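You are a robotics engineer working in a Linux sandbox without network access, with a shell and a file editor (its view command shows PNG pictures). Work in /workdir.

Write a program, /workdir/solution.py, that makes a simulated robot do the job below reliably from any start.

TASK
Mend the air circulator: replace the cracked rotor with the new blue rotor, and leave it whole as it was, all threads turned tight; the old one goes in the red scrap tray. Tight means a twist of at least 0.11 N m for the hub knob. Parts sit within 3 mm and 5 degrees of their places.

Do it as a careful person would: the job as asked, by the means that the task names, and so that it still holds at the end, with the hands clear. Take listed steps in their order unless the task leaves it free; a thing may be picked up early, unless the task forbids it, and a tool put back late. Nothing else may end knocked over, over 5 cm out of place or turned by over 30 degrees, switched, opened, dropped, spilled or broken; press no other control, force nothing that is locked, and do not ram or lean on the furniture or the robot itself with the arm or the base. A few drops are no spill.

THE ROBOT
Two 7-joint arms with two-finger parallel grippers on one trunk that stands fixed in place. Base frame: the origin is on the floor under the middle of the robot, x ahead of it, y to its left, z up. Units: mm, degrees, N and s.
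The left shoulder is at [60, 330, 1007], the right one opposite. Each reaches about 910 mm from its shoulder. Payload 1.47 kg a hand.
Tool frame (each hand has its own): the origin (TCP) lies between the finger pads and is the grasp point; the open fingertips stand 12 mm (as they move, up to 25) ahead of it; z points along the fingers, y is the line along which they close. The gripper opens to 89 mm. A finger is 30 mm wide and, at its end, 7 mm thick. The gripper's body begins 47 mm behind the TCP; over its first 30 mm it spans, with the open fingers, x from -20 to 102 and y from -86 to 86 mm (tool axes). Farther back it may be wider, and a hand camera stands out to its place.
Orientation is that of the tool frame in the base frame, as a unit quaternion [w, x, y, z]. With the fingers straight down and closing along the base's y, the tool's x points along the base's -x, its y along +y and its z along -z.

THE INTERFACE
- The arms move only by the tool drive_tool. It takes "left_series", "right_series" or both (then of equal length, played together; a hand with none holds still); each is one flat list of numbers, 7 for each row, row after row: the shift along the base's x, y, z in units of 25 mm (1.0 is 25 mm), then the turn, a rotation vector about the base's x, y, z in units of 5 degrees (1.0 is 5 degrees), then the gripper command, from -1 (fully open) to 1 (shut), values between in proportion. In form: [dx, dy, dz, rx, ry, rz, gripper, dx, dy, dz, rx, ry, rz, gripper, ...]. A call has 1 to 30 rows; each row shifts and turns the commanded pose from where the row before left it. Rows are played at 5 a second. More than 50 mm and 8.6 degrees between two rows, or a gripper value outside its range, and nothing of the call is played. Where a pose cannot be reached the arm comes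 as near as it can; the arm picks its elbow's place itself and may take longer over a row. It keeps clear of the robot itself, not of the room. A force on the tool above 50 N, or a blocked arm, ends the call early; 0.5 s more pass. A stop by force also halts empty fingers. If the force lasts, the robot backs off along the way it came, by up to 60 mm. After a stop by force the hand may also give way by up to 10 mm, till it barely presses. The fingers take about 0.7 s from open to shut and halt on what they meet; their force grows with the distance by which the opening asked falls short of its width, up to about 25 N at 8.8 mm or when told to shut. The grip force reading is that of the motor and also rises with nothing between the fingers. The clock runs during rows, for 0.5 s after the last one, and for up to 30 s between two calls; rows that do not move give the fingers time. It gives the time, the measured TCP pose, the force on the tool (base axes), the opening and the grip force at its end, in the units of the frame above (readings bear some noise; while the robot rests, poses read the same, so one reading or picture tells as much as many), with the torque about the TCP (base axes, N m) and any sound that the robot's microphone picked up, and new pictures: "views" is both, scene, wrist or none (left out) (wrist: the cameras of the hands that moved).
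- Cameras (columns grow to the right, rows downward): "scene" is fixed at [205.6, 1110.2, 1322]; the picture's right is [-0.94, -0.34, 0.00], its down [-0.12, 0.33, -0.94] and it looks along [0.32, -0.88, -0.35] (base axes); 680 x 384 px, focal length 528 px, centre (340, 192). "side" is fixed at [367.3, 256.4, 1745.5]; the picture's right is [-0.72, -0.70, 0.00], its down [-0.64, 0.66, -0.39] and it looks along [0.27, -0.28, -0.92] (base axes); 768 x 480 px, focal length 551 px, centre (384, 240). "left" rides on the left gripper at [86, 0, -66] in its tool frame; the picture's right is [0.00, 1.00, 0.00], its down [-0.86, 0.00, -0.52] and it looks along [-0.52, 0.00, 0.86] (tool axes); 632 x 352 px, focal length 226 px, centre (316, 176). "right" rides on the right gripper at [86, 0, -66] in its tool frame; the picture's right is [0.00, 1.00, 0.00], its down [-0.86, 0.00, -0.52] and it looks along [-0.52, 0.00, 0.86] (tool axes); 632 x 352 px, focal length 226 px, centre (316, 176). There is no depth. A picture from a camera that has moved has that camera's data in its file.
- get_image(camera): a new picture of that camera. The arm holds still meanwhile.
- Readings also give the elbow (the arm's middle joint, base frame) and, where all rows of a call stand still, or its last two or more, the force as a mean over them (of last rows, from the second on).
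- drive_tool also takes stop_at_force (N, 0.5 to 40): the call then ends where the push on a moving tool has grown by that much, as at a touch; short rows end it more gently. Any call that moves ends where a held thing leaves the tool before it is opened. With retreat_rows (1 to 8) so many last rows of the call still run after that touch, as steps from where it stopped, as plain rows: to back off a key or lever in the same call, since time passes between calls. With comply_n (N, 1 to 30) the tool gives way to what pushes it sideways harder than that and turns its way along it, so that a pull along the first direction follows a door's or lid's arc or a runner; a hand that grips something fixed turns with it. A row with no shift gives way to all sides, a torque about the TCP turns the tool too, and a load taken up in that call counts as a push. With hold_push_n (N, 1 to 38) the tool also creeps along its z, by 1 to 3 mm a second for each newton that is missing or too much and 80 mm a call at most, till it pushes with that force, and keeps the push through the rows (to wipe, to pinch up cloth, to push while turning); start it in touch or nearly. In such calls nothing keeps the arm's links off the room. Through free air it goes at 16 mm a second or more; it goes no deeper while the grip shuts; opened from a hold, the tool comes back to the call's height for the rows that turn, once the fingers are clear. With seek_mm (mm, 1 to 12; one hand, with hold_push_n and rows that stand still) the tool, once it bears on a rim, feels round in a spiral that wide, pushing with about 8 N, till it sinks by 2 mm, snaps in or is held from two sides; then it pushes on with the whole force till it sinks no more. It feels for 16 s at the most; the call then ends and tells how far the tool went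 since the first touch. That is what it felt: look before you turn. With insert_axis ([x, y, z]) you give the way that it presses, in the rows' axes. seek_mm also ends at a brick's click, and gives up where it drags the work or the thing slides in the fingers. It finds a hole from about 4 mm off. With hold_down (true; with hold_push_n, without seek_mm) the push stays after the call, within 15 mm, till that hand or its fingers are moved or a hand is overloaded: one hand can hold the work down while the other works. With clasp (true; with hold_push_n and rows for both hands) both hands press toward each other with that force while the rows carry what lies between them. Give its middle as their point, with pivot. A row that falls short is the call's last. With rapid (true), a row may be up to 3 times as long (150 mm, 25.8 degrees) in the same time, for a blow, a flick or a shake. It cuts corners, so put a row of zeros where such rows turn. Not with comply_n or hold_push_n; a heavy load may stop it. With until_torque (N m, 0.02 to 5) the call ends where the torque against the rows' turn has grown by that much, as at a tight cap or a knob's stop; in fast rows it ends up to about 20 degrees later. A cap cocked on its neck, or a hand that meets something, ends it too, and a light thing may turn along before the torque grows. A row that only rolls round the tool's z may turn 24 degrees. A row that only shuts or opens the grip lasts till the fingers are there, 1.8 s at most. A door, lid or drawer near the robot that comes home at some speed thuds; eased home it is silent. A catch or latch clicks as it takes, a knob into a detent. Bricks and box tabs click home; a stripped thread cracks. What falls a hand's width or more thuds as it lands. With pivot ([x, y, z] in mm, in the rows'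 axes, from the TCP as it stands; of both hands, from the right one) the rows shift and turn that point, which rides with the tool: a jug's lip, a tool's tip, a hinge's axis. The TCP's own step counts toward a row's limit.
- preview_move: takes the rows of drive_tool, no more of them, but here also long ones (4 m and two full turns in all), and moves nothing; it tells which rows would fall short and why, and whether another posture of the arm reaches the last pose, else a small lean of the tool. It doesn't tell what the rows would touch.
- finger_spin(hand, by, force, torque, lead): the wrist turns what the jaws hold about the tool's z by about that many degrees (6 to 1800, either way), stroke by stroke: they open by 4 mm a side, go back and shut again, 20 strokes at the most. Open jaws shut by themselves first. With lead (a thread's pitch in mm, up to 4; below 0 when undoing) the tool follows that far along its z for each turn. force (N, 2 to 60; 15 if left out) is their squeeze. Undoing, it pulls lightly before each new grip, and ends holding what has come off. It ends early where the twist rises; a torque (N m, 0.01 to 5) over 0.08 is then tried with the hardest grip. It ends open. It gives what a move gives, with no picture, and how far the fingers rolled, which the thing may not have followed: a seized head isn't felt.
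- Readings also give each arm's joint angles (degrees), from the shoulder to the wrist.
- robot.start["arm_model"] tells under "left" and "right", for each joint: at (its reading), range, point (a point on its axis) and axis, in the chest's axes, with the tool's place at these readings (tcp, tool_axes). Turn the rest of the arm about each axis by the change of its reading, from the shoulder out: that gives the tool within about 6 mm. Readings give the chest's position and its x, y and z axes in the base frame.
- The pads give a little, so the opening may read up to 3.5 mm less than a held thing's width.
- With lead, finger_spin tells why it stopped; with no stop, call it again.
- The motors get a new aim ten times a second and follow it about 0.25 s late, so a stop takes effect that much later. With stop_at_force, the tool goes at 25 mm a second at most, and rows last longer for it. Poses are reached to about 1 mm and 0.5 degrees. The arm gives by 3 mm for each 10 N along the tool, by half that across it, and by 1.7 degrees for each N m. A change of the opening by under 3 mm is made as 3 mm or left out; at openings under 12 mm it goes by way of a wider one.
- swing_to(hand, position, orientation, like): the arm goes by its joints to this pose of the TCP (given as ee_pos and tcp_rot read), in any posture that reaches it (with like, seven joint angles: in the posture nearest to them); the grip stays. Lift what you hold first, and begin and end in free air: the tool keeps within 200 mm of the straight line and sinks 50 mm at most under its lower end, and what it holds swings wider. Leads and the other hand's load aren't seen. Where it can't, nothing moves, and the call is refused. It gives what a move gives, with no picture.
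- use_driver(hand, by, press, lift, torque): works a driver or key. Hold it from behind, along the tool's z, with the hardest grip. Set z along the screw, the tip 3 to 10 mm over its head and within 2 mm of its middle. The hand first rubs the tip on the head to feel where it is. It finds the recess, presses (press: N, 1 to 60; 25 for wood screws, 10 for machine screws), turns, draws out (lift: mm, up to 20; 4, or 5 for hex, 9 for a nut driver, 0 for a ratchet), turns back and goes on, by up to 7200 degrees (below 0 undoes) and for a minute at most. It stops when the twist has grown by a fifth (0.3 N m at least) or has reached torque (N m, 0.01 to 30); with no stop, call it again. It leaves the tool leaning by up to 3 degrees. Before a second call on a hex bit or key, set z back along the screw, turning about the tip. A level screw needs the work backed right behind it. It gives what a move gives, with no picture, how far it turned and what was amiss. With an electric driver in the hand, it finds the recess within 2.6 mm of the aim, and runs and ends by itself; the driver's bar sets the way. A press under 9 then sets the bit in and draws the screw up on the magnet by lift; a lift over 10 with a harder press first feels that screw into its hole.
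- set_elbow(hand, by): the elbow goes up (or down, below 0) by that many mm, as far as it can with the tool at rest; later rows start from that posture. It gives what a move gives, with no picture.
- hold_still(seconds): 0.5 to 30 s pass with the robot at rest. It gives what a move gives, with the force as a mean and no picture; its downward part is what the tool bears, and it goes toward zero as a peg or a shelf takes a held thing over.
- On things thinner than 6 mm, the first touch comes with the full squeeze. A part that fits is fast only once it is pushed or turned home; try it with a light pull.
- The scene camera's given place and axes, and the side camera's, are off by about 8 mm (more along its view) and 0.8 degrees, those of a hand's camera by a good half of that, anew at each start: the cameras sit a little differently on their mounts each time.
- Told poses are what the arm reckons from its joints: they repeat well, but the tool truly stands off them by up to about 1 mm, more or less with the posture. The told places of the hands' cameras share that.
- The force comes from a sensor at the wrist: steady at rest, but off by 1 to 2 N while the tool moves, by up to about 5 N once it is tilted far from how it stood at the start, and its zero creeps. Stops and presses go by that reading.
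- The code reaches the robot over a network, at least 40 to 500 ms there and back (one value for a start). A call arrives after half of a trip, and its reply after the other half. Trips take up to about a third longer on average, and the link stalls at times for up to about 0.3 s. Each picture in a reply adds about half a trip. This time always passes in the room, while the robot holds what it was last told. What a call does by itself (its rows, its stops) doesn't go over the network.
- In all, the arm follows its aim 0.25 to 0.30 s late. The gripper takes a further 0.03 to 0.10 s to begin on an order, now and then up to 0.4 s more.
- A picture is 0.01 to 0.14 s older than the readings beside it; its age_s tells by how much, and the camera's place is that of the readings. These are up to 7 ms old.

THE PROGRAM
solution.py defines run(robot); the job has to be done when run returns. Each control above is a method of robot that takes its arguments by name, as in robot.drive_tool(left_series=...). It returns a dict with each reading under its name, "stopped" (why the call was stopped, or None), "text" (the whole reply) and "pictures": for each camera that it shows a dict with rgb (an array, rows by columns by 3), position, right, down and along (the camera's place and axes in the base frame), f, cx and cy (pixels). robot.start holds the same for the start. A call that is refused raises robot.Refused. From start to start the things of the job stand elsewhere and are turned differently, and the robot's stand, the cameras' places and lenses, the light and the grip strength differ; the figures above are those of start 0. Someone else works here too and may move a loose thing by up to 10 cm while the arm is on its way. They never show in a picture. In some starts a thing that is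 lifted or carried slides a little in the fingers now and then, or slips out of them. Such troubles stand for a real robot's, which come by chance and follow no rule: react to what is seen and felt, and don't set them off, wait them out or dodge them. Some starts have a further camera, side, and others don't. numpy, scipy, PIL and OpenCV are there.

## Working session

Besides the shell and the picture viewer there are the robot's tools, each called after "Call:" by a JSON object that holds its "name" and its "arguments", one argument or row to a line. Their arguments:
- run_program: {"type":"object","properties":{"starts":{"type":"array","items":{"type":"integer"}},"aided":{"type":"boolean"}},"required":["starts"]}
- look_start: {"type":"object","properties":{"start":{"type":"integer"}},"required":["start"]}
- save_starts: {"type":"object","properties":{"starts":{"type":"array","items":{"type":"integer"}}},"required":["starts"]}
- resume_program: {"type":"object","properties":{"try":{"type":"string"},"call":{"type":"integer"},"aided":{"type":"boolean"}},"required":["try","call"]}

Start 0 reads:
time: 0.0
left_ee_pos: [381.7, 86.5, 1117.8]
left_tcp_rot: [0.0, -0.001, 1.0, 0.0]
left_contact_force: [0.0, 0.0, 0.0]
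left_moment: [0.0, 0.0, 0.0]
left_width: 88.8
left_finger_force: 0.1
left_joint angles: [38.0, -13.6, -0.8, 106.5, -0.2, 87.2, -142.7]
left_elbow: [46.1, 341.9, 1303.9]
right_ee_pos: [365.7, -283.2, 1082.5]
right_tcp_rot: [0.0, -0.001, 1.0, 0.0]
right_contact_force: [0.0, 0.0, 0.0]
right_moment: [0.0, 0.0, 0.0]
right_width: 88.8
right_finger_force: 0.1
right_joint angles: [71.4, -48.6, -38.9, 125.7, -28.2, 95.1, -139.4]
right_elbow: [30.0, -523.0, 1230.9]
chest position: [-0.1, 0.1, 1007.1]
chest axes: [[1.0, 0.0004, 0.0], [-0.0004, 1.0, 0.0], [0.0, 0.0, 1.0]]
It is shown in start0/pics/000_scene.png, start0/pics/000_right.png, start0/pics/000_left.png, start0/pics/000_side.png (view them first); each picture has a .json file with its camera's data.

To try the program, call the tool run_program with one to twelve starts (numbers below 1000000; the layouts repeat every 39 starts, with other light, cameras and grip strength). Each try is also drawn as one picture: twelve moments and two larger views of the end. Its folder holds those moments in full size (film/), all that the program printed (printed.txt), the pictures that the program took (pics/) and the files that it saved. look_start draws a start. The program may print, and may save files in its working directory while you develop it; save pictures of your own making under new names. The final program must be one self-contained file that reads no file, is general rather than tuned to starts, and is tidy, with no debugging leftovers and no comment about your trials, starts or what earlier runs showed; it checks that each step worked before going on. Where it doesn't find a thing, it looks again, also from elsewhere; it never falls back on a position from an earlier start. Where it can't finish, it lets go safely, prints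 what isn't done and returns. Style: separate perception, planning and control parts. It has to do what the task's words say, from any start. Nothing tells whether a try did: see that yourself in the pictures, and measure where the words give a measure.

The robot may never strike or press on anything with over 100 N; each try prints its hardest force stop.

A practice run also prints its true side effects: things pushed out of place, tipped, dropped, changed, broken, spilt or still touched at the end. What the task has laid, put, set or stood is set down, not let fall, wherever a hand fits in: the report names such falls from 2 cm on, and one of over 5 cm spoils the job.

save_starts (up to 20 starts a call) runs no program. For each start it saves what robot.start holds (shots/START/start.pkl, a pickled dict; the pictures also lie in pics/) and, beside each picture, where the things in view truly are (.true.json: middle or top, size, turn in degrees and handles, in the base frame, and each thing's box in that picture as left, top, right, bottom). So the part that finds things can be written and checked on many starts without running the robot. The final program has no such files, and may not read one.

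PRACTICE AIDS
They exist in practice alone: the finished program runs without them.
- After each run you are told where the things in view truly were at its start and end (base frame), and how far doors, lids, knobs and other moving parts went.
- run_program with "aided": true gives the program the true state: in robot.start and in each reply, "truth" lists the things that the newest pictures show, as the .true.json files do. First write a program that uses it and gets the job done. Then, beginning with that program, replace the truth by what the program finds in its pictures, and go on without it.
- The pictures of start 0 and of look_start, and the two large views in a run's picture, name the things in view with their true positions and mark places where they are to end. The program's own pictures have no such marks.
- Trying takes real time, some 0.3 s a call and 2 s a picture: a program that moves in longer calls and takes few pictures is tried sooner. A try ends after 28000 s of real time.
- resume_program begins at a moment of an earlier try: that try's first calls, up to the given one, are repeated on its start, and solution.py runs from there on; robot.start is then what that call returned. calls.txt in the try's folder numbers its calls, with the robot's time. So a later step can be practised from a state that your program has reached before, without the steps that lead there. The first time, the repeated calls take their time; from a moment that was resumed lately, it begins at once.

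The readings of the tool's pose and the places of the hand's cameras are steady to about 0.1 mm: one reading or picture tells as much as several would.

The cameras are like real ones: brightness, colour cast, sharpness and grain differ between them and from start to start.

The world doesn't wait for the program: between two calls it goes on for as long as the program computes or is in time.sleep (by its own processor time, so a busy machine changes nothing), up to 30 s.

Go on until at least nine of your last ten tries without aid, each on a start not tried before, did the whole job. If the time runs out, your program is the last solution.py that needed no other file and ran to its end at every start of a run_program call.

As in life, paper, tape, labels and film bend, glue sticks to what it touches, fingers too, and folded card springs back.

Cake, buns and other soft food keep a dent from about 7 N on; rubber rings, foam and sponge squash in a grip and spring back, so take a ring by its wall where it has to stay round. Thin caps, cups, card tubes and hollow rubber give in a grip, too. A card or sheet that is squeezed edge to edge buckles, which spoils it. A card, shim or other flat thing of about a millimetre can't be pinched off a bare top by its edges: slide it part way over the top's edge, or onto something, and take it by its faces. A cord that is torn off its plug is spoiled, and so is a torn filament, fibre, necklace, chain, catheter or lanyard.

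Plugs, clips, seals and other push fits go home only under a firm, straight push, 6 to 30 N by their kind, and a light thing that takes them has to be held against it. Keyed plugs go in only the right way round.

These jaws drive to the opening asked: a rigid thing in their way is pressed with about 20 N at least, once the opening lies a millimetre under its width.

```bash
cd /workdir; ls -laR . | head -50; cat start0/pics/*.json; nproc; free -g; python3 -c "import cv2,scipy,numpy;print(cv2.__version__,scipy.__version__,numpy.__version__)"; pip list 2>/dev/null
```

```text
.:
total 16
drwxr-xr-x  4 agent agent 4096 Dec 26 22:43 .
drwxr-xr-x 22 root  root  4096 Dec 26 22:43 ..
drwxr-xr-x  2 agent agent 4096 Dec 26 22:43 pics
drwxr-xr-x  3 agent agent 4096 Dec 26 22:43 start0

./pics:
total 8
drwxr-xr-x 2 agent agent 4096 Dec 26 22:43 .
drwxr-xr-x 4 agent agent 4096 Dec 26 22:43 ..

./start0:
total 12
drwxr-xr-x 3 agent agent 4096 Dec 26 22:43 .
drwxr-xr-x 4 agent agent 4096 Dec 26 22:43 ..
drwxr-xr-x 2 agent agent 4096 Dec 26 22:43 pics

./start0/pics:
total 1584
drwxr-xr-x 2 agent agent   4096 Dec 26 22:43 .
drwxr-xr-x 3 agent agent   4096 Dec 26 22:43 ..
-rw-r--r-- 1 agent agent    192 Jan  1  1970 000_left.json
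-rw-r--r-- 1 agent agent 331121 Jan  1  1970 000_left.png
-rw-r--r-- 1 agent agent    194 Jan  1  1970 000_right.json
-rw-r--r-- 1 agent agent 352148 Jan  1  1970 000_right.png
-rw-r--r-- 1 agent agent    196 Jan  1  1970 000_scene.json
-rw-r--r-- 1 agent agent 367243 Jan  1  1970 000_scene.png
-rw-r--r-- 1 agent agent    196 Jan  1  1970 000_side.json
-rw-r--r-- 1 agent agent 541283 Jan  1  1970 000_side.png
{"position": [295.3, 85.7, 1184.4], "right": [-0.0014, 1.0, 0.0005], "down": [0.8562, 0.0009, 0.5166], "along": [0.5166, 0.0012, -0.8562], "f": 226.2, "cx": 316.0, "cy": 176.0, "age_s": 0.034}{"position": [279.5, -284.0, 1148.8], "right": [-0.0031, 1.0, 0.0001], "down": [0.8563, 0.0026, 0.5165], "along": [0.5165, 0.0016, -0.8563], "f": 226.2, "cx": 316.0, "cy": 176.0, "age_s": 0.031}{"position": [205.6, 1110.2, 1322.0], "right": [-0.939, -0.344, 0.0], "down": [-0.1196, 0.3264, -0.9376], "along": [0.3225, -0.8804, -0.3476], "f": 527.5, "cx": 340.0, "cy": 192.0, "age_s": 0.069}{"position": [367.3, 256.4, 1745.5], "right": [-0.7159, -0.6982, 0.0], "down": [-0.6438, 0.6601, -0.3871], "along": [0.2703, -0.2771, -0.922], "f": 551.0, "cx": 384.0, "cy": 240.0, "age_s": 0.046}2
               total        used        free      shared  buff/cache   available
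Mem:               3           0           3           0           0           3
Swap:              0           0           0
4.12.0 1.16.1 2.3.5
```

View /workdir/start0/pics/000_scene.png

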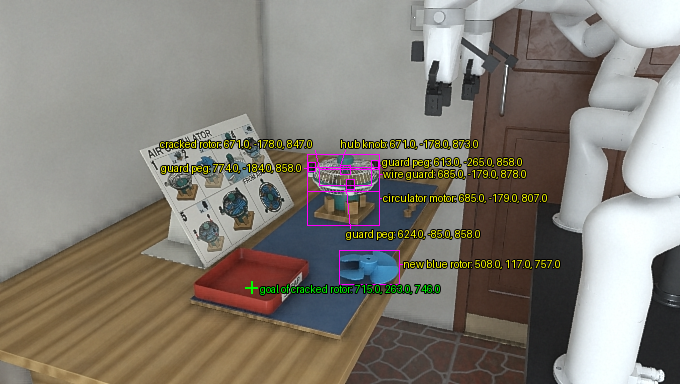

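View /workdir/start0/pics/000_side.png

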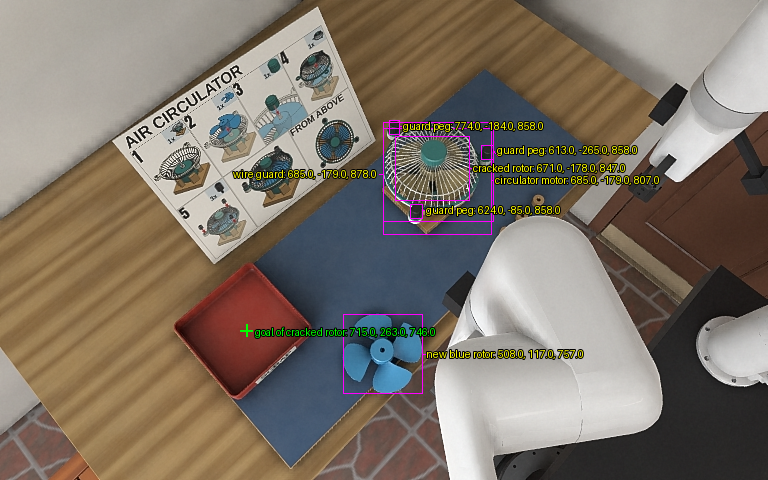

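View /workdir/start0/pics/000_left.png

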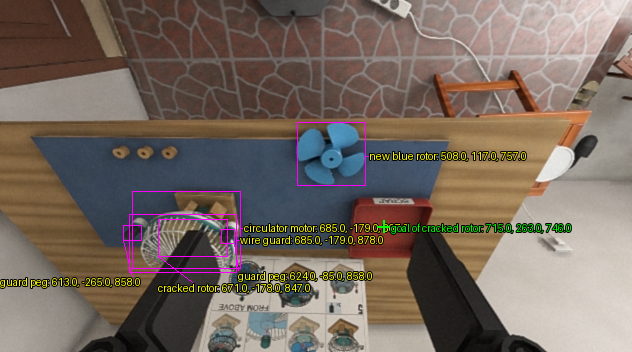

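View /workdir/start0/pics/000_right.png

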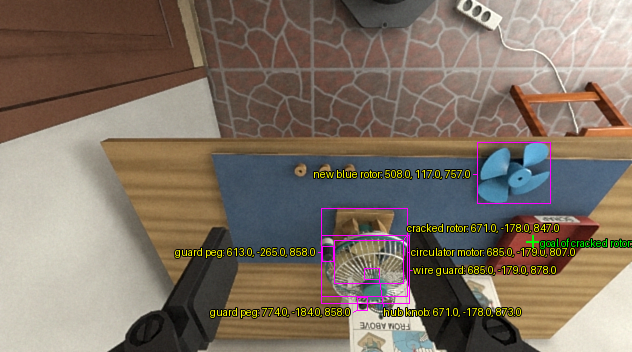

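Call:
{"name": "save_starts", "arguments": {
  "starts": [0,1,2,3,4,5,6,7,8,9,10,11,12,13,14,15,16,17,18,19]
}}

```text
shots/0: start.pkl, pics/000_scene.true.json, pics/000_right.true.json, pics/000_left.true.json, pics/000_side.true.json
shots/1: start.pkl, pics/000_scene.true.json, pics/000_right.true.json, pics/000_left.true.json, pics/000_side.true.json
shots/2: start.pkl, pics/000_scene.true.json, pics/000_right.true.json, pics/000_left.true.json, pics/000_side.true.json
shots/3: start.pkl, pics/000_scene.true.json, pics/000_right.true.json, pics/000_left.true.json, pics/000_side.true.json
shots/4: start.pkl, pics/000_scene.true.json, pics/000_right.true.json, pics/000_left.true.json, pics/000_side.true.json
shots/5: start.pkl, pics/000_scene.true.json, pics/000_right.true.json, pics/000_left.true.json, pics/000_side.true.json
shots/6: start.pkl, pics/000_scene.true.json, pics/000_right.true.json, pics/000_left.true.json, pics/000_side.true.json
shots/7: start.pkl, pics/000_scene.true.json, pics/000_right.true.json, pics/000_left.true.json, pics/000_side.true.json
shots/8: start.pkl, pics/000_scene.true.json, pics/000_right.true.json, pics/000_left.true.json, pics/000_side.true.json
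shots/9: start.pkl, pics/000_scene.true.json, pics/000_right.true.json, pics/000_left.true.json, pics/000_side.true.json
shots/10: start.pkl, pics/000_scene.true.json, pics/000_right.true.json, pics/000_left.true.json, pics/000_side.true.json
shots/11: start.pkl, pics/000_scene.true.json, pics/000_right.true.json, pics/000_left.true.json, pics/000_side.true.json
shots/12: start.pkl, pics/000_scene.true.json, pics/000_right.true.json, pics/000_left.true.json, pics/000_side.true.json
shots/13: start.pkl, pics/000_scene.true.json, pics/000_right.true.json, pics/000_left.true.json, pics/000_side.true.json
shots/14: start.pkl, pics/000_scene.true.json, pics/000_right.true.json, pics/000_left.true.json, pics/000_side.true.json
shots/15: start.pkl, pics/000_scene.true.json, pics/000_right.true.json, pics/000_left.true.json, pics/000_side.true.json
shots/16: start.pkl, pics/000_scene.true.json, pics/000_right.true.json, pics/000_left.true.json, pics/000_side.true.json
shots/17: start.pkl, pics/000_scene.true.json, pics/000_right.true.json, pics/000_left.true.json, pics/000_side.true.json
shots/18: start.pkl, pics/000_scene.true.json, pics/000_right.true.json, pics/000_left.true.json, pics/000_side.true.json
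shots/19: start.pkl, pics/000_scene.true.json, pics/000_right.true.json, pics/000_left.true.json, pics/000_side.true.json
```

Call:
{"name": "save_starts", "arguments": {
  "starts": [20,21,22,23,24,25,26,27,28,29,30,31,32,33,34,35,36,37,38]
}}

```text
shots/20: start.pkl, pics/000_scene.true.json, pics/000_right.true.json, pics/000_left.true.json, pics/000_side.true.json
shots/21: start.pkl, pics/000_scene.true.json, pics/000_right.true.json, pics/000_left.true.json, pics/000_side.true.json
shots/22: start.pkl, pics/000_scene.true.json, pics/000_right.true.json, pics/000_left.true.json, pics/000_side.true.json
shots/23: start.pkl, pics/000_scene.true.json, pics/000_right.true.json, pics/000_left.true.json, pics/000_side.true.json
shots/24: start.pkl, pics/000_scene.true.json, pics/000_right.true.json, pics/000_left.true.json, pics/000_side.true.json
shots/25: start.pkl, pics/000_scene.true.json, pics/000_right.true.json, pics/000_left.true.json, pics/000_side.true.json
shots/26: start.pkl, pics/000_scene.true.json, pics/000_right.true.json, pics/000_left.true.json, pics/000_side.true.json
shots/27: start.pkl, pics/000_scene.true.json, pics/000_right.true.json, pics/000_left.true.json, pics/000_side.true.json
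shots/28: start.pkl, pics/000_scene.true.json, pics/000_right.true.json, pics/000_left.true.json, pics/000_side.true.json
shots/29: start.pkl, pics/000_scene.true.json, pics/000_right.true.json, pics/000_left.true.json, pics/000_side.true.json
shots/30: start.pkl, pics/000_scene.true.json, pics/000_right.true.json, pics/000_left.true.json, pics/000_side.true.json
shots/31: start.pkl, pics/000_scene.true.json, pics/000_right.true.json, pics/000_left.true.json, pics/000_side.true.json
shots/32: start.pkl, pics/000_scene.true.json, pics/000_right.true.json, pics/000_left.true.json, pics/000_side.true.json
shots/33: start.pkl, pics/000_scene.true.json, pics/000_right.true.json, pics/000_left.true.json, pics/000_side.true.json
shots/34: start.pkl, pics/000_scene.true.json, pics/000_right.true.json, pics/000_left.true.json, pics/000_side.true.json
shots/35: start.pkl, pics/000_scene.true.json, pics/000_right.true.json, pics/000_left.true.json, pics/000_side.true.json
shots/36: start.pkl, pics/000_scene.true.json, pics/000_right.true.json, pics/000_left.true.json, pics/000_side.true.json
shots/37: start.pkl, pics/000_scene.true.json, pics/000_right.true.json, pics/000_left.true.json, pics/000_side.true.json
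shots/38: start.pkl, pics/000_scene.true.json, pics/000_right.true.json, pics/000_left.true.json, pics/000_side.true.json
```

```bash
cd /workdir; ls shots/0 shots/0/pics; cat shots/0/pics/000_side.true.json; echo; python3 -c "
import pickle
s=pickle.load(open('shots/0/start.pkl','rb'))
for k,v in s.items():
    if k=='pictures':
        for c,p in v.items(): print(c,{a:(b if a!='rgb' else b.shape) for a,b in p.items()})
    else: print(k,':',v)
"
```

```text
shots/0:
pics
start.pkl

shots/0/pics:
000_left.json
000_left.png
000_left.true.json
000_right.json
000_right.png
000_right.true.json
000_scene.json
000_scene.png
000_scene.true.json
000_side.json
000_side.png
000_side.true.json
{"time_s": 0.0, "things": [{"name": "circulator motor", "centre": [685.0, -179.0, 807.0], "size": [205.0, 205.0, 131.0], "yaw": -93.0, "tilt": 0, "foot_top_z": [742.0, 873.0], "box": [383, 128, 491, 234]}, {"name": "new blue rotor", "centre": [508.0, 117.0, 757.0], "size": [142.0, 142.0, 30.0], "yaw": 53.0, "tilt": 0, "foot_top_z": [742.0, 772.0], "box": [343, 314, 422, 393]}, {"name": "wire guard", "centre": [685.0, -179.0, 878.0], "size": [205.0, 205.0, 57.0], "yaw": -93.0, "tilt": 0, "foot_top_z": [850.0, 907.0], "box": [383, 122, 493, 221]}, {"name": "hub knob", "centre": [671.0, -178.0, 873.0], "size": [28.0, 28.0, 22.0], "yaw": -93.0, "tilt": 0, "foot_top_z": [862.0, 884.0]}, {"name": "guard peg", "centre": [774.0, -184.0, 858.0], "size": [19.0, 19.0, 34.0], "yaw": -93.0, "tilt": 0, "foot_top_z": [841.0, 875.0], "box": [389, 120, 399, 134]}, {"name": "guard peg", "centre": [624.0, -85.0, 858.0], "size": [19.0, 19.0, 34.0], "yaw": -93.0, "tilt": 0, "foot_top_z": [841.0, 875.0], "box": [410, 204, 422, 218]}, {"name": "guard peg", "centre": [613.0, -265.0, 858.0], "size": [19.0, 19.0, 34.0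], "yaw": -93.0, "tilt": 0, "foot_top_z": [841.0, 875.0], "box": [481, 145, 493, 159]}, {"name": "cracked rotor", "centre": [671.0, -178.0, 847.0], "size": [142.0, 142.0, 30.0], "yaw": -93.0, "tilt": 0, "foot_top_z": [832.0, 862.0], "box": [395, 136, 469, 200]}, {"name": "scrap", "top": [715.0, 263.0, 746.0], "size": [174.0, 174.0], "yaw": -91.0}]}
stopped : None
text : time: 0.0
left_ee_pos: [381.7, 86.5, 1117.8]
left_tcp_rot: [0.0, -0.001, 1.0, 0.0]
left_contact_force: [0.0, 0.0, 0.0]
left_moment: [0.0, 0.0, 0.0]
left_width: 88.8
left_finger_force: 0.1
left_joint angles: [38.0, -13.6, -0.8, 106.5, -0.2, 87.2, -142.7]
left_elbow: [46.1, 341.9, 1303.9]
right_ee_pos: [365.7, -283.2, 1082.5]
right_tcp_rot: [0.0, -0.001, 1.0, 0.0]
right_contact_force: [0.0, 0.0, 0.0]
right_moment: [0.0, 0.0, 0.0]
right_width: 88.8
right_finger_force: 0.1
right_joint angles: [71.4, -48.6, -38.9, 125.7, -28.2, 95.1, -139.4]
right_elbow: [30.0, -523.0, 1230.9]
chest position: [-0.1, 0.1, 1007.1]
chest axes: [[1.0, 0.0004, 0.0], [-0.0004, 1.0, 0.0], [0.0, 0.0, 1.0]]
time : 0.0
left_ee_pos : [381.7, 86.5, 1117.8]
left_tcp_rot : [0.0, -0.001, 1.0, 0.0]
left_contact_force : [0.0, 0.0, 0.0]
left_moment : [0.0, 0.0, 0.0]
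left_width : 88.8
left_finger_force : 0.1
left_joint angles : [38.0, -13.6, -0.8, 106.5, -0.2, 87.2, -142.7]
left_elbow : [46.1, 341.9, 1303.9]
right_ee_pos : [365.7, -283.2, 1082.5]
right_tcp_rot : [0.0, -0.001, 1.0, 0.0]
right_contact_force : [0.0, 0.0, 0.0]
right_moment : [0.0, 0.0, 0.0]
right_width : 88.8
right_finger_force : 0.1
right_joint angles : [71.4, -48.6, -38.9, 125.7, -28.2, 95.1, -139.4]
right_elbow : [30.0, -523.0, 1230.9]
chest position : [-0.1, 0.1, 1007.1]
chest axes : [[1.0, 0.0004, 0.0], [-0.0004, 1.0, 0.0], [0.0, 0.0, 1.0]]
scene {'position': array([ 205.6, 1110.2, 1322. ]), 'right': array([-0.939, -0.344,  0.   ]), 'down': array([-0.1196,  0.3264, -0.9376]), 'along': array([ 0.3225, -0.8804, -0.3476]), 'f': 527.5, 'cx': 340.0, 'cy': 192.0, 'age_s': 0.069, 'rgb': (384, 680, 3)}
right {'position': array([ 279.5, -284. , 1148.8]), 'right': array([-3.1e-03,  1.0e+00,  1.0e-04]), 'down': array([0.8563, 0.0026, 0.5165]), 'along': array([ 0.5165,  0.0016, -0.8563]), 'f': 226.2, 'cx': 316.0, 'cy': 176.0, 'age_s': 0.031, 'rgb': (352, 632, 3)}
left {'position': array([ 295.3,   85.7, 1184.4]), 'right': array([-1.4e-03,  1.0e+00,  5.0e-04]), 'down': array([0.8562, 0.0009, 0.5166]), 'along': array([ 0.5166,  0.0012, -0.8562]), 'f': 226.2, 'cx': 316.0, 'cy': 176.0, 'age_s': 0.034, 'rgb': (352, 632, 3)}
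side {'position': array([ 367.3,  256.4, 1745.5]), 'right': array([-0.7159, -0.6982,  0.    ]), 'down': array([-0.6438,  0.6601, -0.3871]), 'along': array([ 0.2703, -0.2771, -0.922 ]), 'f': 551.0, 'cx': 384.0, 'cy': 240.0, 'age_s': 0.046, 'rgb': (480, 768, 3)}
arm_model : {'left': {'at': [38.02, -13.65, -0.76, 106.52, -0.17, 87.15, -142.68], 'range': [[-175.0, 175.0], [-116.0, 118.0], [-175.0, 175.0], [-3.0, 181.0], [-175.0, 175.0], [-95.0, 178.0], [-175.0, 175.0]], 'point': [[60.0, 330.0, 0.0], [60.0, 330.0, 0.0], [5.5, 372.6, 284.7], [46.1, 341.7, 297.1], [321.5, 132.3, 357.4], [321.5, 132.3, 357.4], [381.9, 86.3, 260.4]], 'axis': [[0.0, 0.0, -1.0], [0.6159, 0.7878, 0.0], [0.1859, -0.1453, -0.9718], [0.6058, 0.7956, -0.0031], [-0.7945, 0.6051, 0.05], [0.6059, 0.7955, -0.0001], [0.0004, -0.0001, 1.0]], 'slides': [False, False, False, False, False, False, False], 'tcp': [381.9, 86.3, 110.6], 'tool_axes': [[-1.0, -0.0005, 0.0004], [-0.0005, 1.0, 0.0001], [-0.0004, 0.0001, -1.0]]}, 'right': {'at': [71.43, -48.63, -38.87, 125.72, -28.23, 95.1, -139.45], 'range': [[-175.0, 175.0], [-116.0, 118.0], [-175.0, 175.0], [-3.0, 181.0], [-175.0, 175.0], [-95.0, 178.0], [-175.0, 175.0]], 'point': [[60.0, -330.0, 0.0], [60.0, -330.0, 0.0], [-10.0, -538.4, 193.6], [29.8, -523.3, 224.3], [307.9, -332.8, 322.7], [307.9, -332.8, 322.7], [365.5, -283.3, 225.6]], 'axis': [[0.0, 0.0, 1.0], [-0.9479, 0.3185, 0.0], [-0.239, -0.7114, 0.6609], [-0.6059, 0.6411, 0.471], [0.7556, 0.6491, 0.0885], [-0.6516, 0.7586, -0.0003], [-0.0001, -0.0004, -1.0]], 'slides': [False, False, False, False, False, False, False], 'tcp': [365.5, -283.3, 75.8], 'tool_axes': [[-1.0, -0.0019, 0.0001], [-0.0019, 1.0, -0.0004], [-0.0001, -0.0004, -1.0]]}}
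```

```bash
cd /workdir; mkdir -p dev; cat > dev/summ.py <<'E'
import json,glob,pickle,os,numpy as np
for s in range(39):
    th={}
    pegs=[]
    for f in glob.glob(f'shots/{s}/pics/*.true.json'):
        for t in json.load(open(f))['things']:
            if t['name']=='guard peg':
                if t['centre'] not in pegs: pegs.append(t['centre'])
            else: th[t['name']]=t
    st=pickle.load(open(f'shots/{s}/start.pkl','rb'))
    def g(n): 
        t=th.get(n)
        if not t: return None
        return [int(x) for x in t.get('centre',t.get('top'))]+[int(t['yaw'])]
    print(s,'side' in st['pictures'],'knob',g('hub knob'),'mot',g('circulator motor'),'old',g('cracked rotor'),'new',g('new blue rotor'),'scrap',g('scrap'),len(pegs),[k for k in th if k not in('hub knob','circulator motor','cracked rotor','new blue rotor','scrap','wire guard')])
    print('     sizes',[th[k]['size'] for k in sorted(th)], st['left_ee_pos'],st['right_ee_pos'],st['chest position'])
E
python3 dev/summ.py
```

```text
0 True knob [671, -178, 873, -93] mot [685, -179, 807, -93] old [671, -178, 847, -93] new [508, 117, 757, 53] scrap [715, 263, 746, -91] 3 []
     sizes [[205.0, 205.0, 131.0], [142.0, 142.0, 30.0], [28.0, 28.0, 22.0], [142.0, 142.0, 30.0], [174.0, 174.0], [205.0, 205.0, 57.0]] [381.7, 86.5, 1117.8] [365.7, -283.2, 1082.5] [-0.1, 0.1, 1007.1]
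1 True knob [618, -266, 873, -53] mot [629, -258, 807, -53] old [618, -266, 847, -53] new [563, 79, 757, -91] scrap [717, 241, 746, -91] 3 []
     sizes [[205.0, 205.0, 131.0], [142.0, 142.0, 30.0], [28.0, 28.0, 22.0], [142.0, 142.0, 30.0], [174.0, 174.0], [205.0, 205.0, 57.0]] [317.7, 40.3, 1139.5] [317.1, -230.5, 1138.5] [-0.0, -0.0, 1007.1]
2 True knob [651, -147, 873, -47] mot [661, -137, 807, -47] old [651, -147, 847, -47] new [618, 112, 757, -90] scrap [770, 275, 746, -90] 3 []
     sizes [[205.0, 205.0, 131.0], [142.0, 142.0, 30.0], [28.0, 28.0, 22.0], [142.0, 142.0, 30.0], [174.0, 174.0], [205.0, 205.0, 57.0]] [373.0, 117.9, 1084.7] [436.5, -259.5, 1062.6] [-0.0, 0.1, 1007.0]
3 True knob [644, -184, 873, -75] mot [657, -180, 807, -75] old [644, -184, 847, -75] new [618, 62, 757, -90] scrap [770, 225, 746, -90] 3 []
     sizes [[205.0, 205.0, 131.0], [142.0, 142.0, 30.0], [28.0, 28.0, 22.0], [142.0, 142.0, 30.0], [174.0, 174.0], [205.0, 205.0, 57.0]] [317.7, 38.8, 1141.0] [387.0, -253.2, 1090.1] [0.2, -0.1, 1006.9]
4 True knob [591, -164, 873, -38] mot [599, -153, 807, -38] old [591, -164, 847, -38] new [557, 93, 757, -90] scrap [710, 255, 746, -90] 3 ['blue job board']
     sizes [[860.0, 330.0, 27.0], [205.0, 205.0, 131.0], [142.0, 142.0, 30.0], [28.0, 28.0, 22.0], [142.0, 142.0, 30.0], [174.0, 174.0], [205.0, 205.0, 57.0]] [384.6, 74.0, 1137.8] [410.4, -214.8, 1066.8] [-0.0, -0.1, 1007.0]
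5 True knob [650, -180, 873, -112] mot [663, -185, 807, -112] old [650, -180, 847, -112] new [565, 100, 757, 78] scrap [753, 221, 746, -90] 3 []
     sizes [[205.0, 205.0, 131.0], [142.0, 142.0, 30.0], [28.0, 28.0, 22.0], [142.0, 142.0, 30.0], [174.0, 174.0], [205.0, 205.0, 57.0]] [383.9, 77.1, 1139.4] [385.9, -255.0, 1097.8] [-0.0, -0.1, 1006.9]
6 True knob [484, -156, 873, -43] mot [494, -146, 807, -43] old [484, -156, 847, -43] new [414, 114, 757, -90] scrap [565, 278, 746, -90] 3 ['red scrap tray', 'blue job board']
     sizes [[860.0, 330.0, 27.0], [205.0, 205.0, 131.0], [142.0, 142.0, 30.0], [28.0, 28.0, 22.0], [142.0, 142.0, 30.0], [180.0, 180.0, 32.0], [174.0, 174.0], [205.0, 205.0, 57.0]] [443.3, 132.9, 1053.5] [392.9, -244.4, 1049.5] [0.1, 0.1, 1006.8]
7 True knob [360, -192, 873, -133] mot [370, -202, 807, -133] old [360, -192, 847, -133] new [266, 163, 757, 1] scrap [454, 298, 746, -90] 3 ['blue job board', 'circulator leaflet', 'red scrap tray']
     sizes [[860.0, 330.0, 27.0], [420.0, 193.0, 265.0], [205.0, 205.0, 131.0], [142.0, 142.0, 30.0], [28.0, 28.0, 22.0], [142.0, 142.0, 30.0], [180.0, 180.0, 32.0], [174.0, 174.0], [205.0, 205.0, 57.0]] [462.1, 24.3, 1044.3] [405.6, -385.9, 1042.3] [0.2, -0.1, 1007.1]
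8 True knob [692, -49, 873, -111] mot [705, -54, 807, -111] old [692, -49, 847, -111] new [618, 162, 757, -90] scrap [770, 325, 746, -90] 3 []
     sizes [[205.0, 205.0, 131.0], [142.0, 142.0, 30.0], [28.0, 28.0, 22.0], [142.0, 142.0, 30.0], [174.0, 174.0], [205.0, 205.0, 57.0]] [348.3, 179.2, 1119.4] [406.4, -221.5, 1087.0] [0.1, 0.0, 1007.0]
9 True knob [568, -173, 873, -107] mot [581, -177, 807, -107] old [568, -173, 847, -107] new [509, 76, 757, -88] scrap [709, 240, 746, -91] 3 ['blue job board']
     sizes [[860.0, 330.0, 27.0], [205.0, 205.0, 131.0], [142.0, 142.0, 30.0], [28.0, 28.0, 22.0], [142.0, 142.0, 30.0], [174.0, 174.0], [205.0, 205.0, 57.0]] [382.8, 83.4, 1121.9] [486.2, -316.9, 1046.5] [0.1, 0.1, 1006.9]
10 True knob [643, -260, 873, -84] mot [657, -258, 807, -84] old [643, -260, 847, -84] new [500, 168, 757, 28] scrap [708, 255, 746, -89] 3 []
     sizes [[205.0, 205.0, 131.0], [142.0, 142.0, 30.0], [28.0, 28.0, 22.0], [142.0, 142.0, 30.0], [174.0, 174.0], [205.0, 205.0, 57.0]] [385.9, 66.3, 1125.5] [476.1, -366.9, 1063.6] [0.1, -0.1, 1007.0]
11 True knob [573, -115, 873, -99] mot [587, -117, 807, -99] old [573, -115, 847, -99] new [512, 177, 757, -3] scrap [715, 249, 746, -91] 3 ['blue job board', 'red scrap tray']
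     sizes [[860.0, 330.0, 27.0], [205.0, 205.0, 131.0], [142.0, 142.0, 30.0], [28.0, 28.0, 22.0], [142.0, 142.0, 30.0], [180.0, 180.0, 32.0], [174.0, 174.0], [205.0, 205.0, 57.0]] [454.5, 87.3, 1051.9] [412.5, -209.9, 1094.4] [-0.1, 0.1, 1006.9]
12 True knob [543, -98, 873, -124] mot [555, -106, 807, -124] old [543, -98, 847, -124] new [462, 177, 757, -24] scrap [661, 319, 746, -91] 3 ['blue job board', 'red scrap tray']
     sizes [[860.0, 330.0, 27.0], [205.0, 205.0, 131.0], [142.0, 142.0, 30.0], [28.0, 28.0, 22.0], [142.0, 142.0, 30.0], [180.0, 180.0, 32.0], [174.0, 174.0], [205.0, 205.0, 57.0]] [432.9, 165.1, 1075.0] [383.5, -257.9, 1105.8] [0.0, 0.0, 1007.0]
13 True knob [599, -236, 873, -77] mot [613, -233, 807, -77] old [599, -236, 847, -77] new [501, 183, 757, 66] scrap [703, 297, 746, -90] 3 ['blue job board']
     sizes [[860.0, 330.0, 27.0], [205.0, 205.0, 131.0], [142.0, 142.0, 30.0], [28.0, 28.0, 22.0], [142.0, 142.0, 30.0], [174.0, 174.0], [205.0, 205.0, 57.0]] [383.1, 80.0, 1088.5] [387.8, -252.2, 1114.8] [-0.0, -0.1, 1006.9]
14 True knob [577, -113, 873, -95] mot [591, -115, 807, -95] old [577, -113, 847, -95] new [466, 221, 757, 110] scrap [665, 293, 746, -91] 3 ['red scrap tray', 'blue job board']
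     sizes [[860.0, 330.0, 27.0], [205.0, 205.0, 131.0], [142.0, 142.0, 30.0], [28.0, 28.0, 22.0], [142.0, 142.0, 30.0], [180.0, 180.0, 32.0], [174.0, 174.0], [205.0, 205.0, 57.0]] [432.3, 165.6, 1047.5] [383.2, -258.8, 1109.8] [0.0, 0.0, 1007.0]
15 True knob [643, -254, 873, -94] mot [657, -255, 807, -94] old [643, -254, 847, -94] new [616, 113, 757, -90] scrap [768, 276, 746, -90] 3 []
     sizes [[205.0, 205.0, 131.0], [142.0, 142.0, 30.0], [28.0, 28.0, 22.0], [142.0, 142.0, 30.0], [174.0, 174.0], [205.0, 205.0, 57.0]] [383.5, 79.4, 1134.6] [383.6, -259.0, 1056.6] [0.2, -0.1, 1007.1]
16 True knob [581, -56, 873, -60] mot [593, -49, 807, -60] old [581, -56, 847, -60] new [507, 194, 757, -91] scrap [661, 355, 746, -91] 3 []
     sizes [[205.0, 205.0, 131.0], [142.0, 142.0, 30.0], [28.0, 28.0, 22.0], [142.0, 142.0, 30.0], [174.0, 174.0], [205.0, 205.0, 57.0]] [369.2, 130.1, 1145.7] [361.9, -148.9, 1141.9] [0.1, -0.1, 1006.9]
17 True knob [654, -130, 873, -139] mot [664, -140, 807, -139] old [654, -130, 847, -139] new [618, 112, 757, -90] scrap [770, 275, 746, -90] 3 []
     sizes [[205.0, 205.0, 131.0], [142.0, 142.0, 30.0], [28.0, 28.0, 22.0], [142.0, 142.0, 30.0], [174.0, 174.0], [205.0, 205.0, 57.0]] [384.1, 76.5, 1089.0] [412.2, -267.7, 1147.0] [-0.2, -0.1, 1006.9]
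18 True knob [443, -137, 873, -41] mot [452, -127, 807, -41] old [443, -137, 847, -41] new [365, 191, 757, -177] scrap [559, 309, 746, -91] 3 ['blue job board', 'red scrap tray']
     sizes [[860.0, 330.0, 27.0], [205.0, 205.0, 131.0], [142.0, 142.0, 30.0], [28.0, 28.0, 22.0], [142.0, 142.0, 30.0], [180.0, 180.0, 32.0], [174.0, 174.0], [205.0, 205.0, 57.0]] [374.8, 113.7, 1089.1] [392.7, -245.2, 1079.0] [-0.0, 0.0, 1007.0]
19 True knob [572, -71, 873, -93] mot [586, -71, 807, -93] old [572, -71, 847, -93] new [553, 127, 757, -91] scrap [707, 288, 746, -91] 3 ['blue job board']
     sizes [[860.0, 330.0, 27.0], [205.0, 205.0, 131.0], [142.0, 142.0, 30.0], [28.0, 28.0, 22.0], [142.0, 142.0, 30.0], [174.0, 174.0], [205.0, 205.0, 57.0]] [371.1, 125.0, 1112.7] [420.8, -193.3, 1043.8] [-0.0, -0.1, 1007.0]
20 True knob [487, -210, 873, -87] mot [501, -210, 807, -87] old [487, -210, 847, -87] new [414, 128, 757, -90] scrap [566, 291, 746, -90] 3 ['blue job board']
     sizes [[860.0, 330.0, 27.0], [205.0, 205.0, 131.0], [142.0, 142.0, 30.0], [28.0, 28.0, 22.0], [142.0, 142.0, 30.0], [174.0, 174.0], [205.0, 205.0, 57.0]] [388.7, 48.1, 1100.0] [358.7, -292.6, 1107.4] [0.1, -0.1, 1007.2]
21 True knob [698, -154, 873, -94] mot [712, -155, 807, -94] old [698, -154, 847, -94] new [549, 80, 757, -165] scrap [751, 236, 746, -89] 3 []
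     sizes [[205.0, 205.0, 131.0], [142.0, 142.0, 30.0], [28.0, 28.0, 22.0], [142.0, 142.0, 30.0], [174.0, 174.0], [205.0, 205.0, 57.0]] [379.7, 93.0, 1095.2] [386.5, -253.7, 1117.8] [0.2, 0.1, 1007.1]
22 True knob [700, -155, 873, -70] mot [713, -150, 807, -70] old [700, -155, 847, -70] new [562, 192, 757, 80] scrap [765, 279, 746, -91] 3 []
     sizes [[205.0, 205.0, 131.0], [142.0, 142.0, 30.0], [28.0, 28.0, 22.0], [142.0, 142.0, 30.0], [174.0, 174.0], [205.0, 205.0, 57.0]] [372.0, 122.4, 1140.1] [350.8, -173.2, 1137.1] [-0.0, -0.0, 1007.0]
23 True knob [467, -153, 873, -131] mot [477, -162, 807, -131] old [467, -153, 847, -131] new [418, 112, 757, -90] scrap [570, 275, 746, -90] 3 ['blue job board', 'red scrap tray']
     sizes [[860.0, 330.0, 27.0], [205.0, 205.0, 131.0], [142.0, 142.0, 30.0], [28.0, 28.0, 22.0], [142.0, 142.0, 30.0], [180.0, 180.0, 32.0], [174.0, 174.0], [205.0, 205.0, 57.0]] [382.6, 82.3, 1087.8] [333.9, -204.5, 1144.9] [0.1, -0.1, 1006.9]
24 True knob [587, -112, 873, -128] mot [598, -121, 807, -128] old [587, -112, 847, -128] new [504, 247, 757, -103] scrap [704, 327, 746, -90] 3 ['blue job board']
     sizes [[860.0, 330.0, 27.0], [205.0, 205.0, 131.0], [142.0, 142.0, 30.0], [28.0, 28.0, 22.0], [142.0, 142.0, 30.0], [174.0, 174.0], [205.0, 205.0, 57.0]] [444.8, 126.7, 1060.8] [388.3, -250.9, 1072.5] [-0.2, -0.0, 1007.0]
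25 True knob [555, -133, 873, -97] mot [568, -134, 807, -97] old [555, -133, 847, -97] new [451, 118, 757, 32] scrap [657, 285, 746, -89] 3 ['blue job board']
     sizes [[860.0, 330.0, 27.0], [205.0, 205.0, 131.0], [142.0, 142.0, 30.0], [28.0, 28.0, 22.0], [142.0, 142.0, 30.0], [174.0, 174.0], [205.0, 205.0, 57.0]] [384.0, 77.3, 1071.1] [325.4, -218.3, 1145.1] [-0.2, -0.1, 1006.9]
26 True knob [588, -194, 873, -120] mot [600, -201, 807, -120] old [588, -194, 847, -120] new [554, 79, 757, -90] scrap [705, 243, 746, -90] 3 ['blue job board']
     sizes [[860.0, 330.0, 27.0], [205.0, 205.0, 131.0], [142.0, 142.0, 30.0], [28.0, 28.0, 22.0], [142.0, 142.0, 30.0], [174.0, 174.0], [205.0, 205.0, 57.0]] [389.9, 31.5, 1061.3] [396.2, -239.0, 1102.0] [0.1, 0.0, 1006.9]
27 True knob [573, -184, 873, -99] mot [586, -187, 807, -99] old [573, -184, 847, -99] new [568, 62, 757, -90] scrap [720, 225, 746, -90] 3 ['red scrap tray', 'blue job board']
     sizes [[860.0, 330.0, 27.0], [205.0, 205.0, 131.0], [142.0, 142.0, 30.0], [28.0, 28.0, 22.0], [142.0, 142.0, 30.0], [180.0, 180.0, 32.0], [174.0, 174.0], [205.0, 205.0, 57.0]] [484.9, 89.3, 1068.0] [367.4, -281.9, 1134.0] [0.2, -0.1, 1006.9]
28 True knob [588, -172, 873, -122] mot [600, -179, 807, -122] old [588, -172, 847, -122] new [557, 100, 757, -91] scrap [711, 261, 746, -91] 3 []
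     sizes [[205.0, 205.0, 131.0], [142.0, 142.0, 30.0], [28.0, 28.0, 22.0], [142.0, 142.0, 30.0], [174.0, 174.0], [205.0, 205.0, 57.0]] [383.8, 77.0, 1135.6] [394.4, -241.6, 1100.0] [-0.1, -0.0, 1007.0]
29 True knob [666, -207, 873, -115] mot [678, -213, 807, -115] old [666, -207, 847, -115] new [608, 72, 757, -91] scrap [761, 234, 746, -91] 3 []
     sizes [[205.0, 205.0, 131.0], [142.0, 142.0, 30.0], [28.0, 28.0, 22.0], [142.0, 142.0, 30.0], [174.0, 174.0], [205.0, 205.0, 57.0]] [382.9, 81.5, 1072.1] [332.6, -207.1, 1141.6] [0.1, -0.0, 1007.3]
30 True knob [655, -217, 873, -116] mot [667, -223, 807, -116] old [655, -217, 847, -116] new [529, 128, 757, -104] scrap [720, 225, 746, -90] 3 ['blue job board', 'red scrap tray']
     sizes [[860.0, 330.0, 27.0], [205.0, 205.0, 131.0], [142.0, 142.0, 30.0], [28.0, 28.0, 22.0], [142.0, 142.0, 30.0], [180.0, 180.0, 32.0], [174.0, 174.0], [205.0, 205.0, 57.0]] [529.1, 72.9, 1122.3] [328.7, -213.5, 1133.1] [-0.1, 0.0, 1007.0]
31 True knob [683, -146, 873, -66] mot [696, -140, 807, -66] old [683, -146, 847, -66] new [618, 112, 757, -90] scrap [770, 275, 746, -90] 3 []
     sizes [[205.0, 205.0, 131.0], [142.0, 142.0, 30.0], [28.0, 28.0, 22.0], [142.0, 142.0, 30.0], [174.0, 174.0], [205.0, 205.0, 57.0]] [383.4, 78.8, 1119.5] [398.5, -286.6, 1148.3] [-0.1, -0.0, 1007.0]
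32 True knob [659, -143, 873, -95] mot [673, -145, 807, -95] old [659, -143, 847, -95] new [614, 71, 757, -90] scrap [765, 235, 746, -90] 3 []
     sizes [[205.0, 205.0, 131.0], [142.0, 142.0, 30.0], [28.0, 28.0, 22.0], [142.0, 142.0, 30.0], [174.0, 174.0], [205.0, 205.0, 57.0]] [372.5, 121.9, 1118.4] [337.3, -200.5, 1129.6] [0.2, 0.1, 1007.0]
33 True knob [706, -209, 873, -105] mot [719, -213, 807, -105] old [706, -209, 847, -105] new [564, 150, 757, 165] scrap [765, 233, 746, -90] 3 []
     sizes [[205.0, 205.0, 131.0], [142.0, 142.0, 30.0], [28.0, 28.0, 22.0], [142.0, 142.0, 30.0], [174.0, 174.0], [205.0, 205.0, 57.0]] [387.7, 51.0, 1091.4] [383.7, -258.4, 1123.5] [-0.0, 0.1, 1007.1]
34 True knob [553, -180, 873, -77] mot [567, -177, 807, -77] old [553, -180, 847, -77] new [518, 112, 757, -90] scrap [670, 275, 746, -90] 3 []
     sizes [[205.0, 205.0, 131.0], [142.0, 142.0, 30.0], [28.0, 28.0, 22.0], [142.0, 142.0, 30.0], [174.0, 174.0], [205.0, 205.0, 57.0]] [384.5, 73.9, 1119.7] [385.0, -256.5, 1083.2] [-0.0, -0.2, 1007.1]
35 True knob [654, -106, 873, -97] mot [668, -107, 807, -97] old [654, -106, 847, -97] new [502, 197, 757, 140] scrap [706, 292, 746, -91] 3 []
     sizes [[205.0, 205.0, 131.0], [142.0, 142.0, 30.0], [28.0, 28.0, 22.0], [142.0, 142.0, 30.0], [174.0, 174.0], [205.0, 205.0, 57.0]] [382.6, 83.0, 1134.4] [330.4, -210.0, 1131.8] [-0.1, 0.1, 1006.9]
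36 True knob [598, -220, 873, -103] mot [612, -224, 807, -103] old [598, -220, 847, -103] new [509, 154, 757, 23] scrap [708, 320, 746, -90] 3 ['blue job board']
     sizes [[860.0, 330.0, 27.0], [205.0, 205.0, 131.0], [142.0, 142.0, 30.0], [28.0, 28.0, 22.0], [142.0, 142.0, 30.0], [174.0, 174.0], [205.0, 205.0, 57.0]] [387.5, 53.6, 1063.7] [362.2, -335.0, 1100.2] [0.1, 0.1, 1007.0]
37 True knob [576, -139, 873, -69] mot [589, -134, 807, -69] old [576, -139, 847, -69] new [475, 230, 757, 84] scrap [656, 298, 746, -90] 3 ['blue job board']
     sizes [[860.0, 330.0, 27.0], [205.0, 205.0, 131.0], [142.0, 142.0, 30.0], [28.0, 28.0, 22.0], [142.0, 142.0, 30.0], [174.0, 174.0], [205.0, 205.0, 57.0]] [377.9, 103.2, 1066.1] [401.3, -230.4, 1053.7] [0.0, -0.0, 1007.0]
38 True knob [681, -162, 873, -76] mot [694, -159, 807, -76] old [681, -162, 847, -76] new [614, 52, 757, -90] scrap [766, 216, 746, -90] 3 []
     sizes [[205.0, 205.0, 131.0], [142.0, 142.0, 30.0], [28.0, 28.0, 22.0], [142.0, 142.0, 30.0], [174.0, 174.0], [205.0, 205.0, 57.0]] [377.8, 102.3, 1091.7] [343.9, -187.9, 1116.6] [0.1, 0.1, 1007.1]
```

```bash
cd /workdir; cat > dev/mont.py <<'E'
import pickle,cv2,numpy as np,sys
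cam=sys.argv[1]; ids=eval(sys.argv[2]); out=sys.argv[3]
ims=[]
for s in ids:
    st=pickle.load(open(f'shots/{s}/start.pkl','rb'))
    if cam in st['pictures']:
        im=st['pictures'][cam]['rgb'][:,:,::-1].copy()
        cv2.putText(im,str(s),(5,25),0,0.8,(0,255,255),2); ims.append(im)
n=3
while len(ims)%n: ims.append(ims[0]*0)
cv2.imwrite(out,np.vstack([np.hstack(ims[i:i+n]) for i in range(0,len(ims),n)]))
E
python3 dev/mont.py scene "range(1,13)" dev/m1.png; python3 dev/mont.py right "range(1,13)" dev/m2.png
python3 -c "
import pickle,cv2
st=pickle.load(open('shots/0/start.pkl','rb'))
im=st['pictures']['side']['rgb'][:,:,::-1]
cv2.imwrite('dev/a.png',cv2.resize(im[0:280,100:560],None,fx=3.5,fy=3.5,interpolation=cv2.INTER_CUBIC))
"
```

```text
(no output)
```

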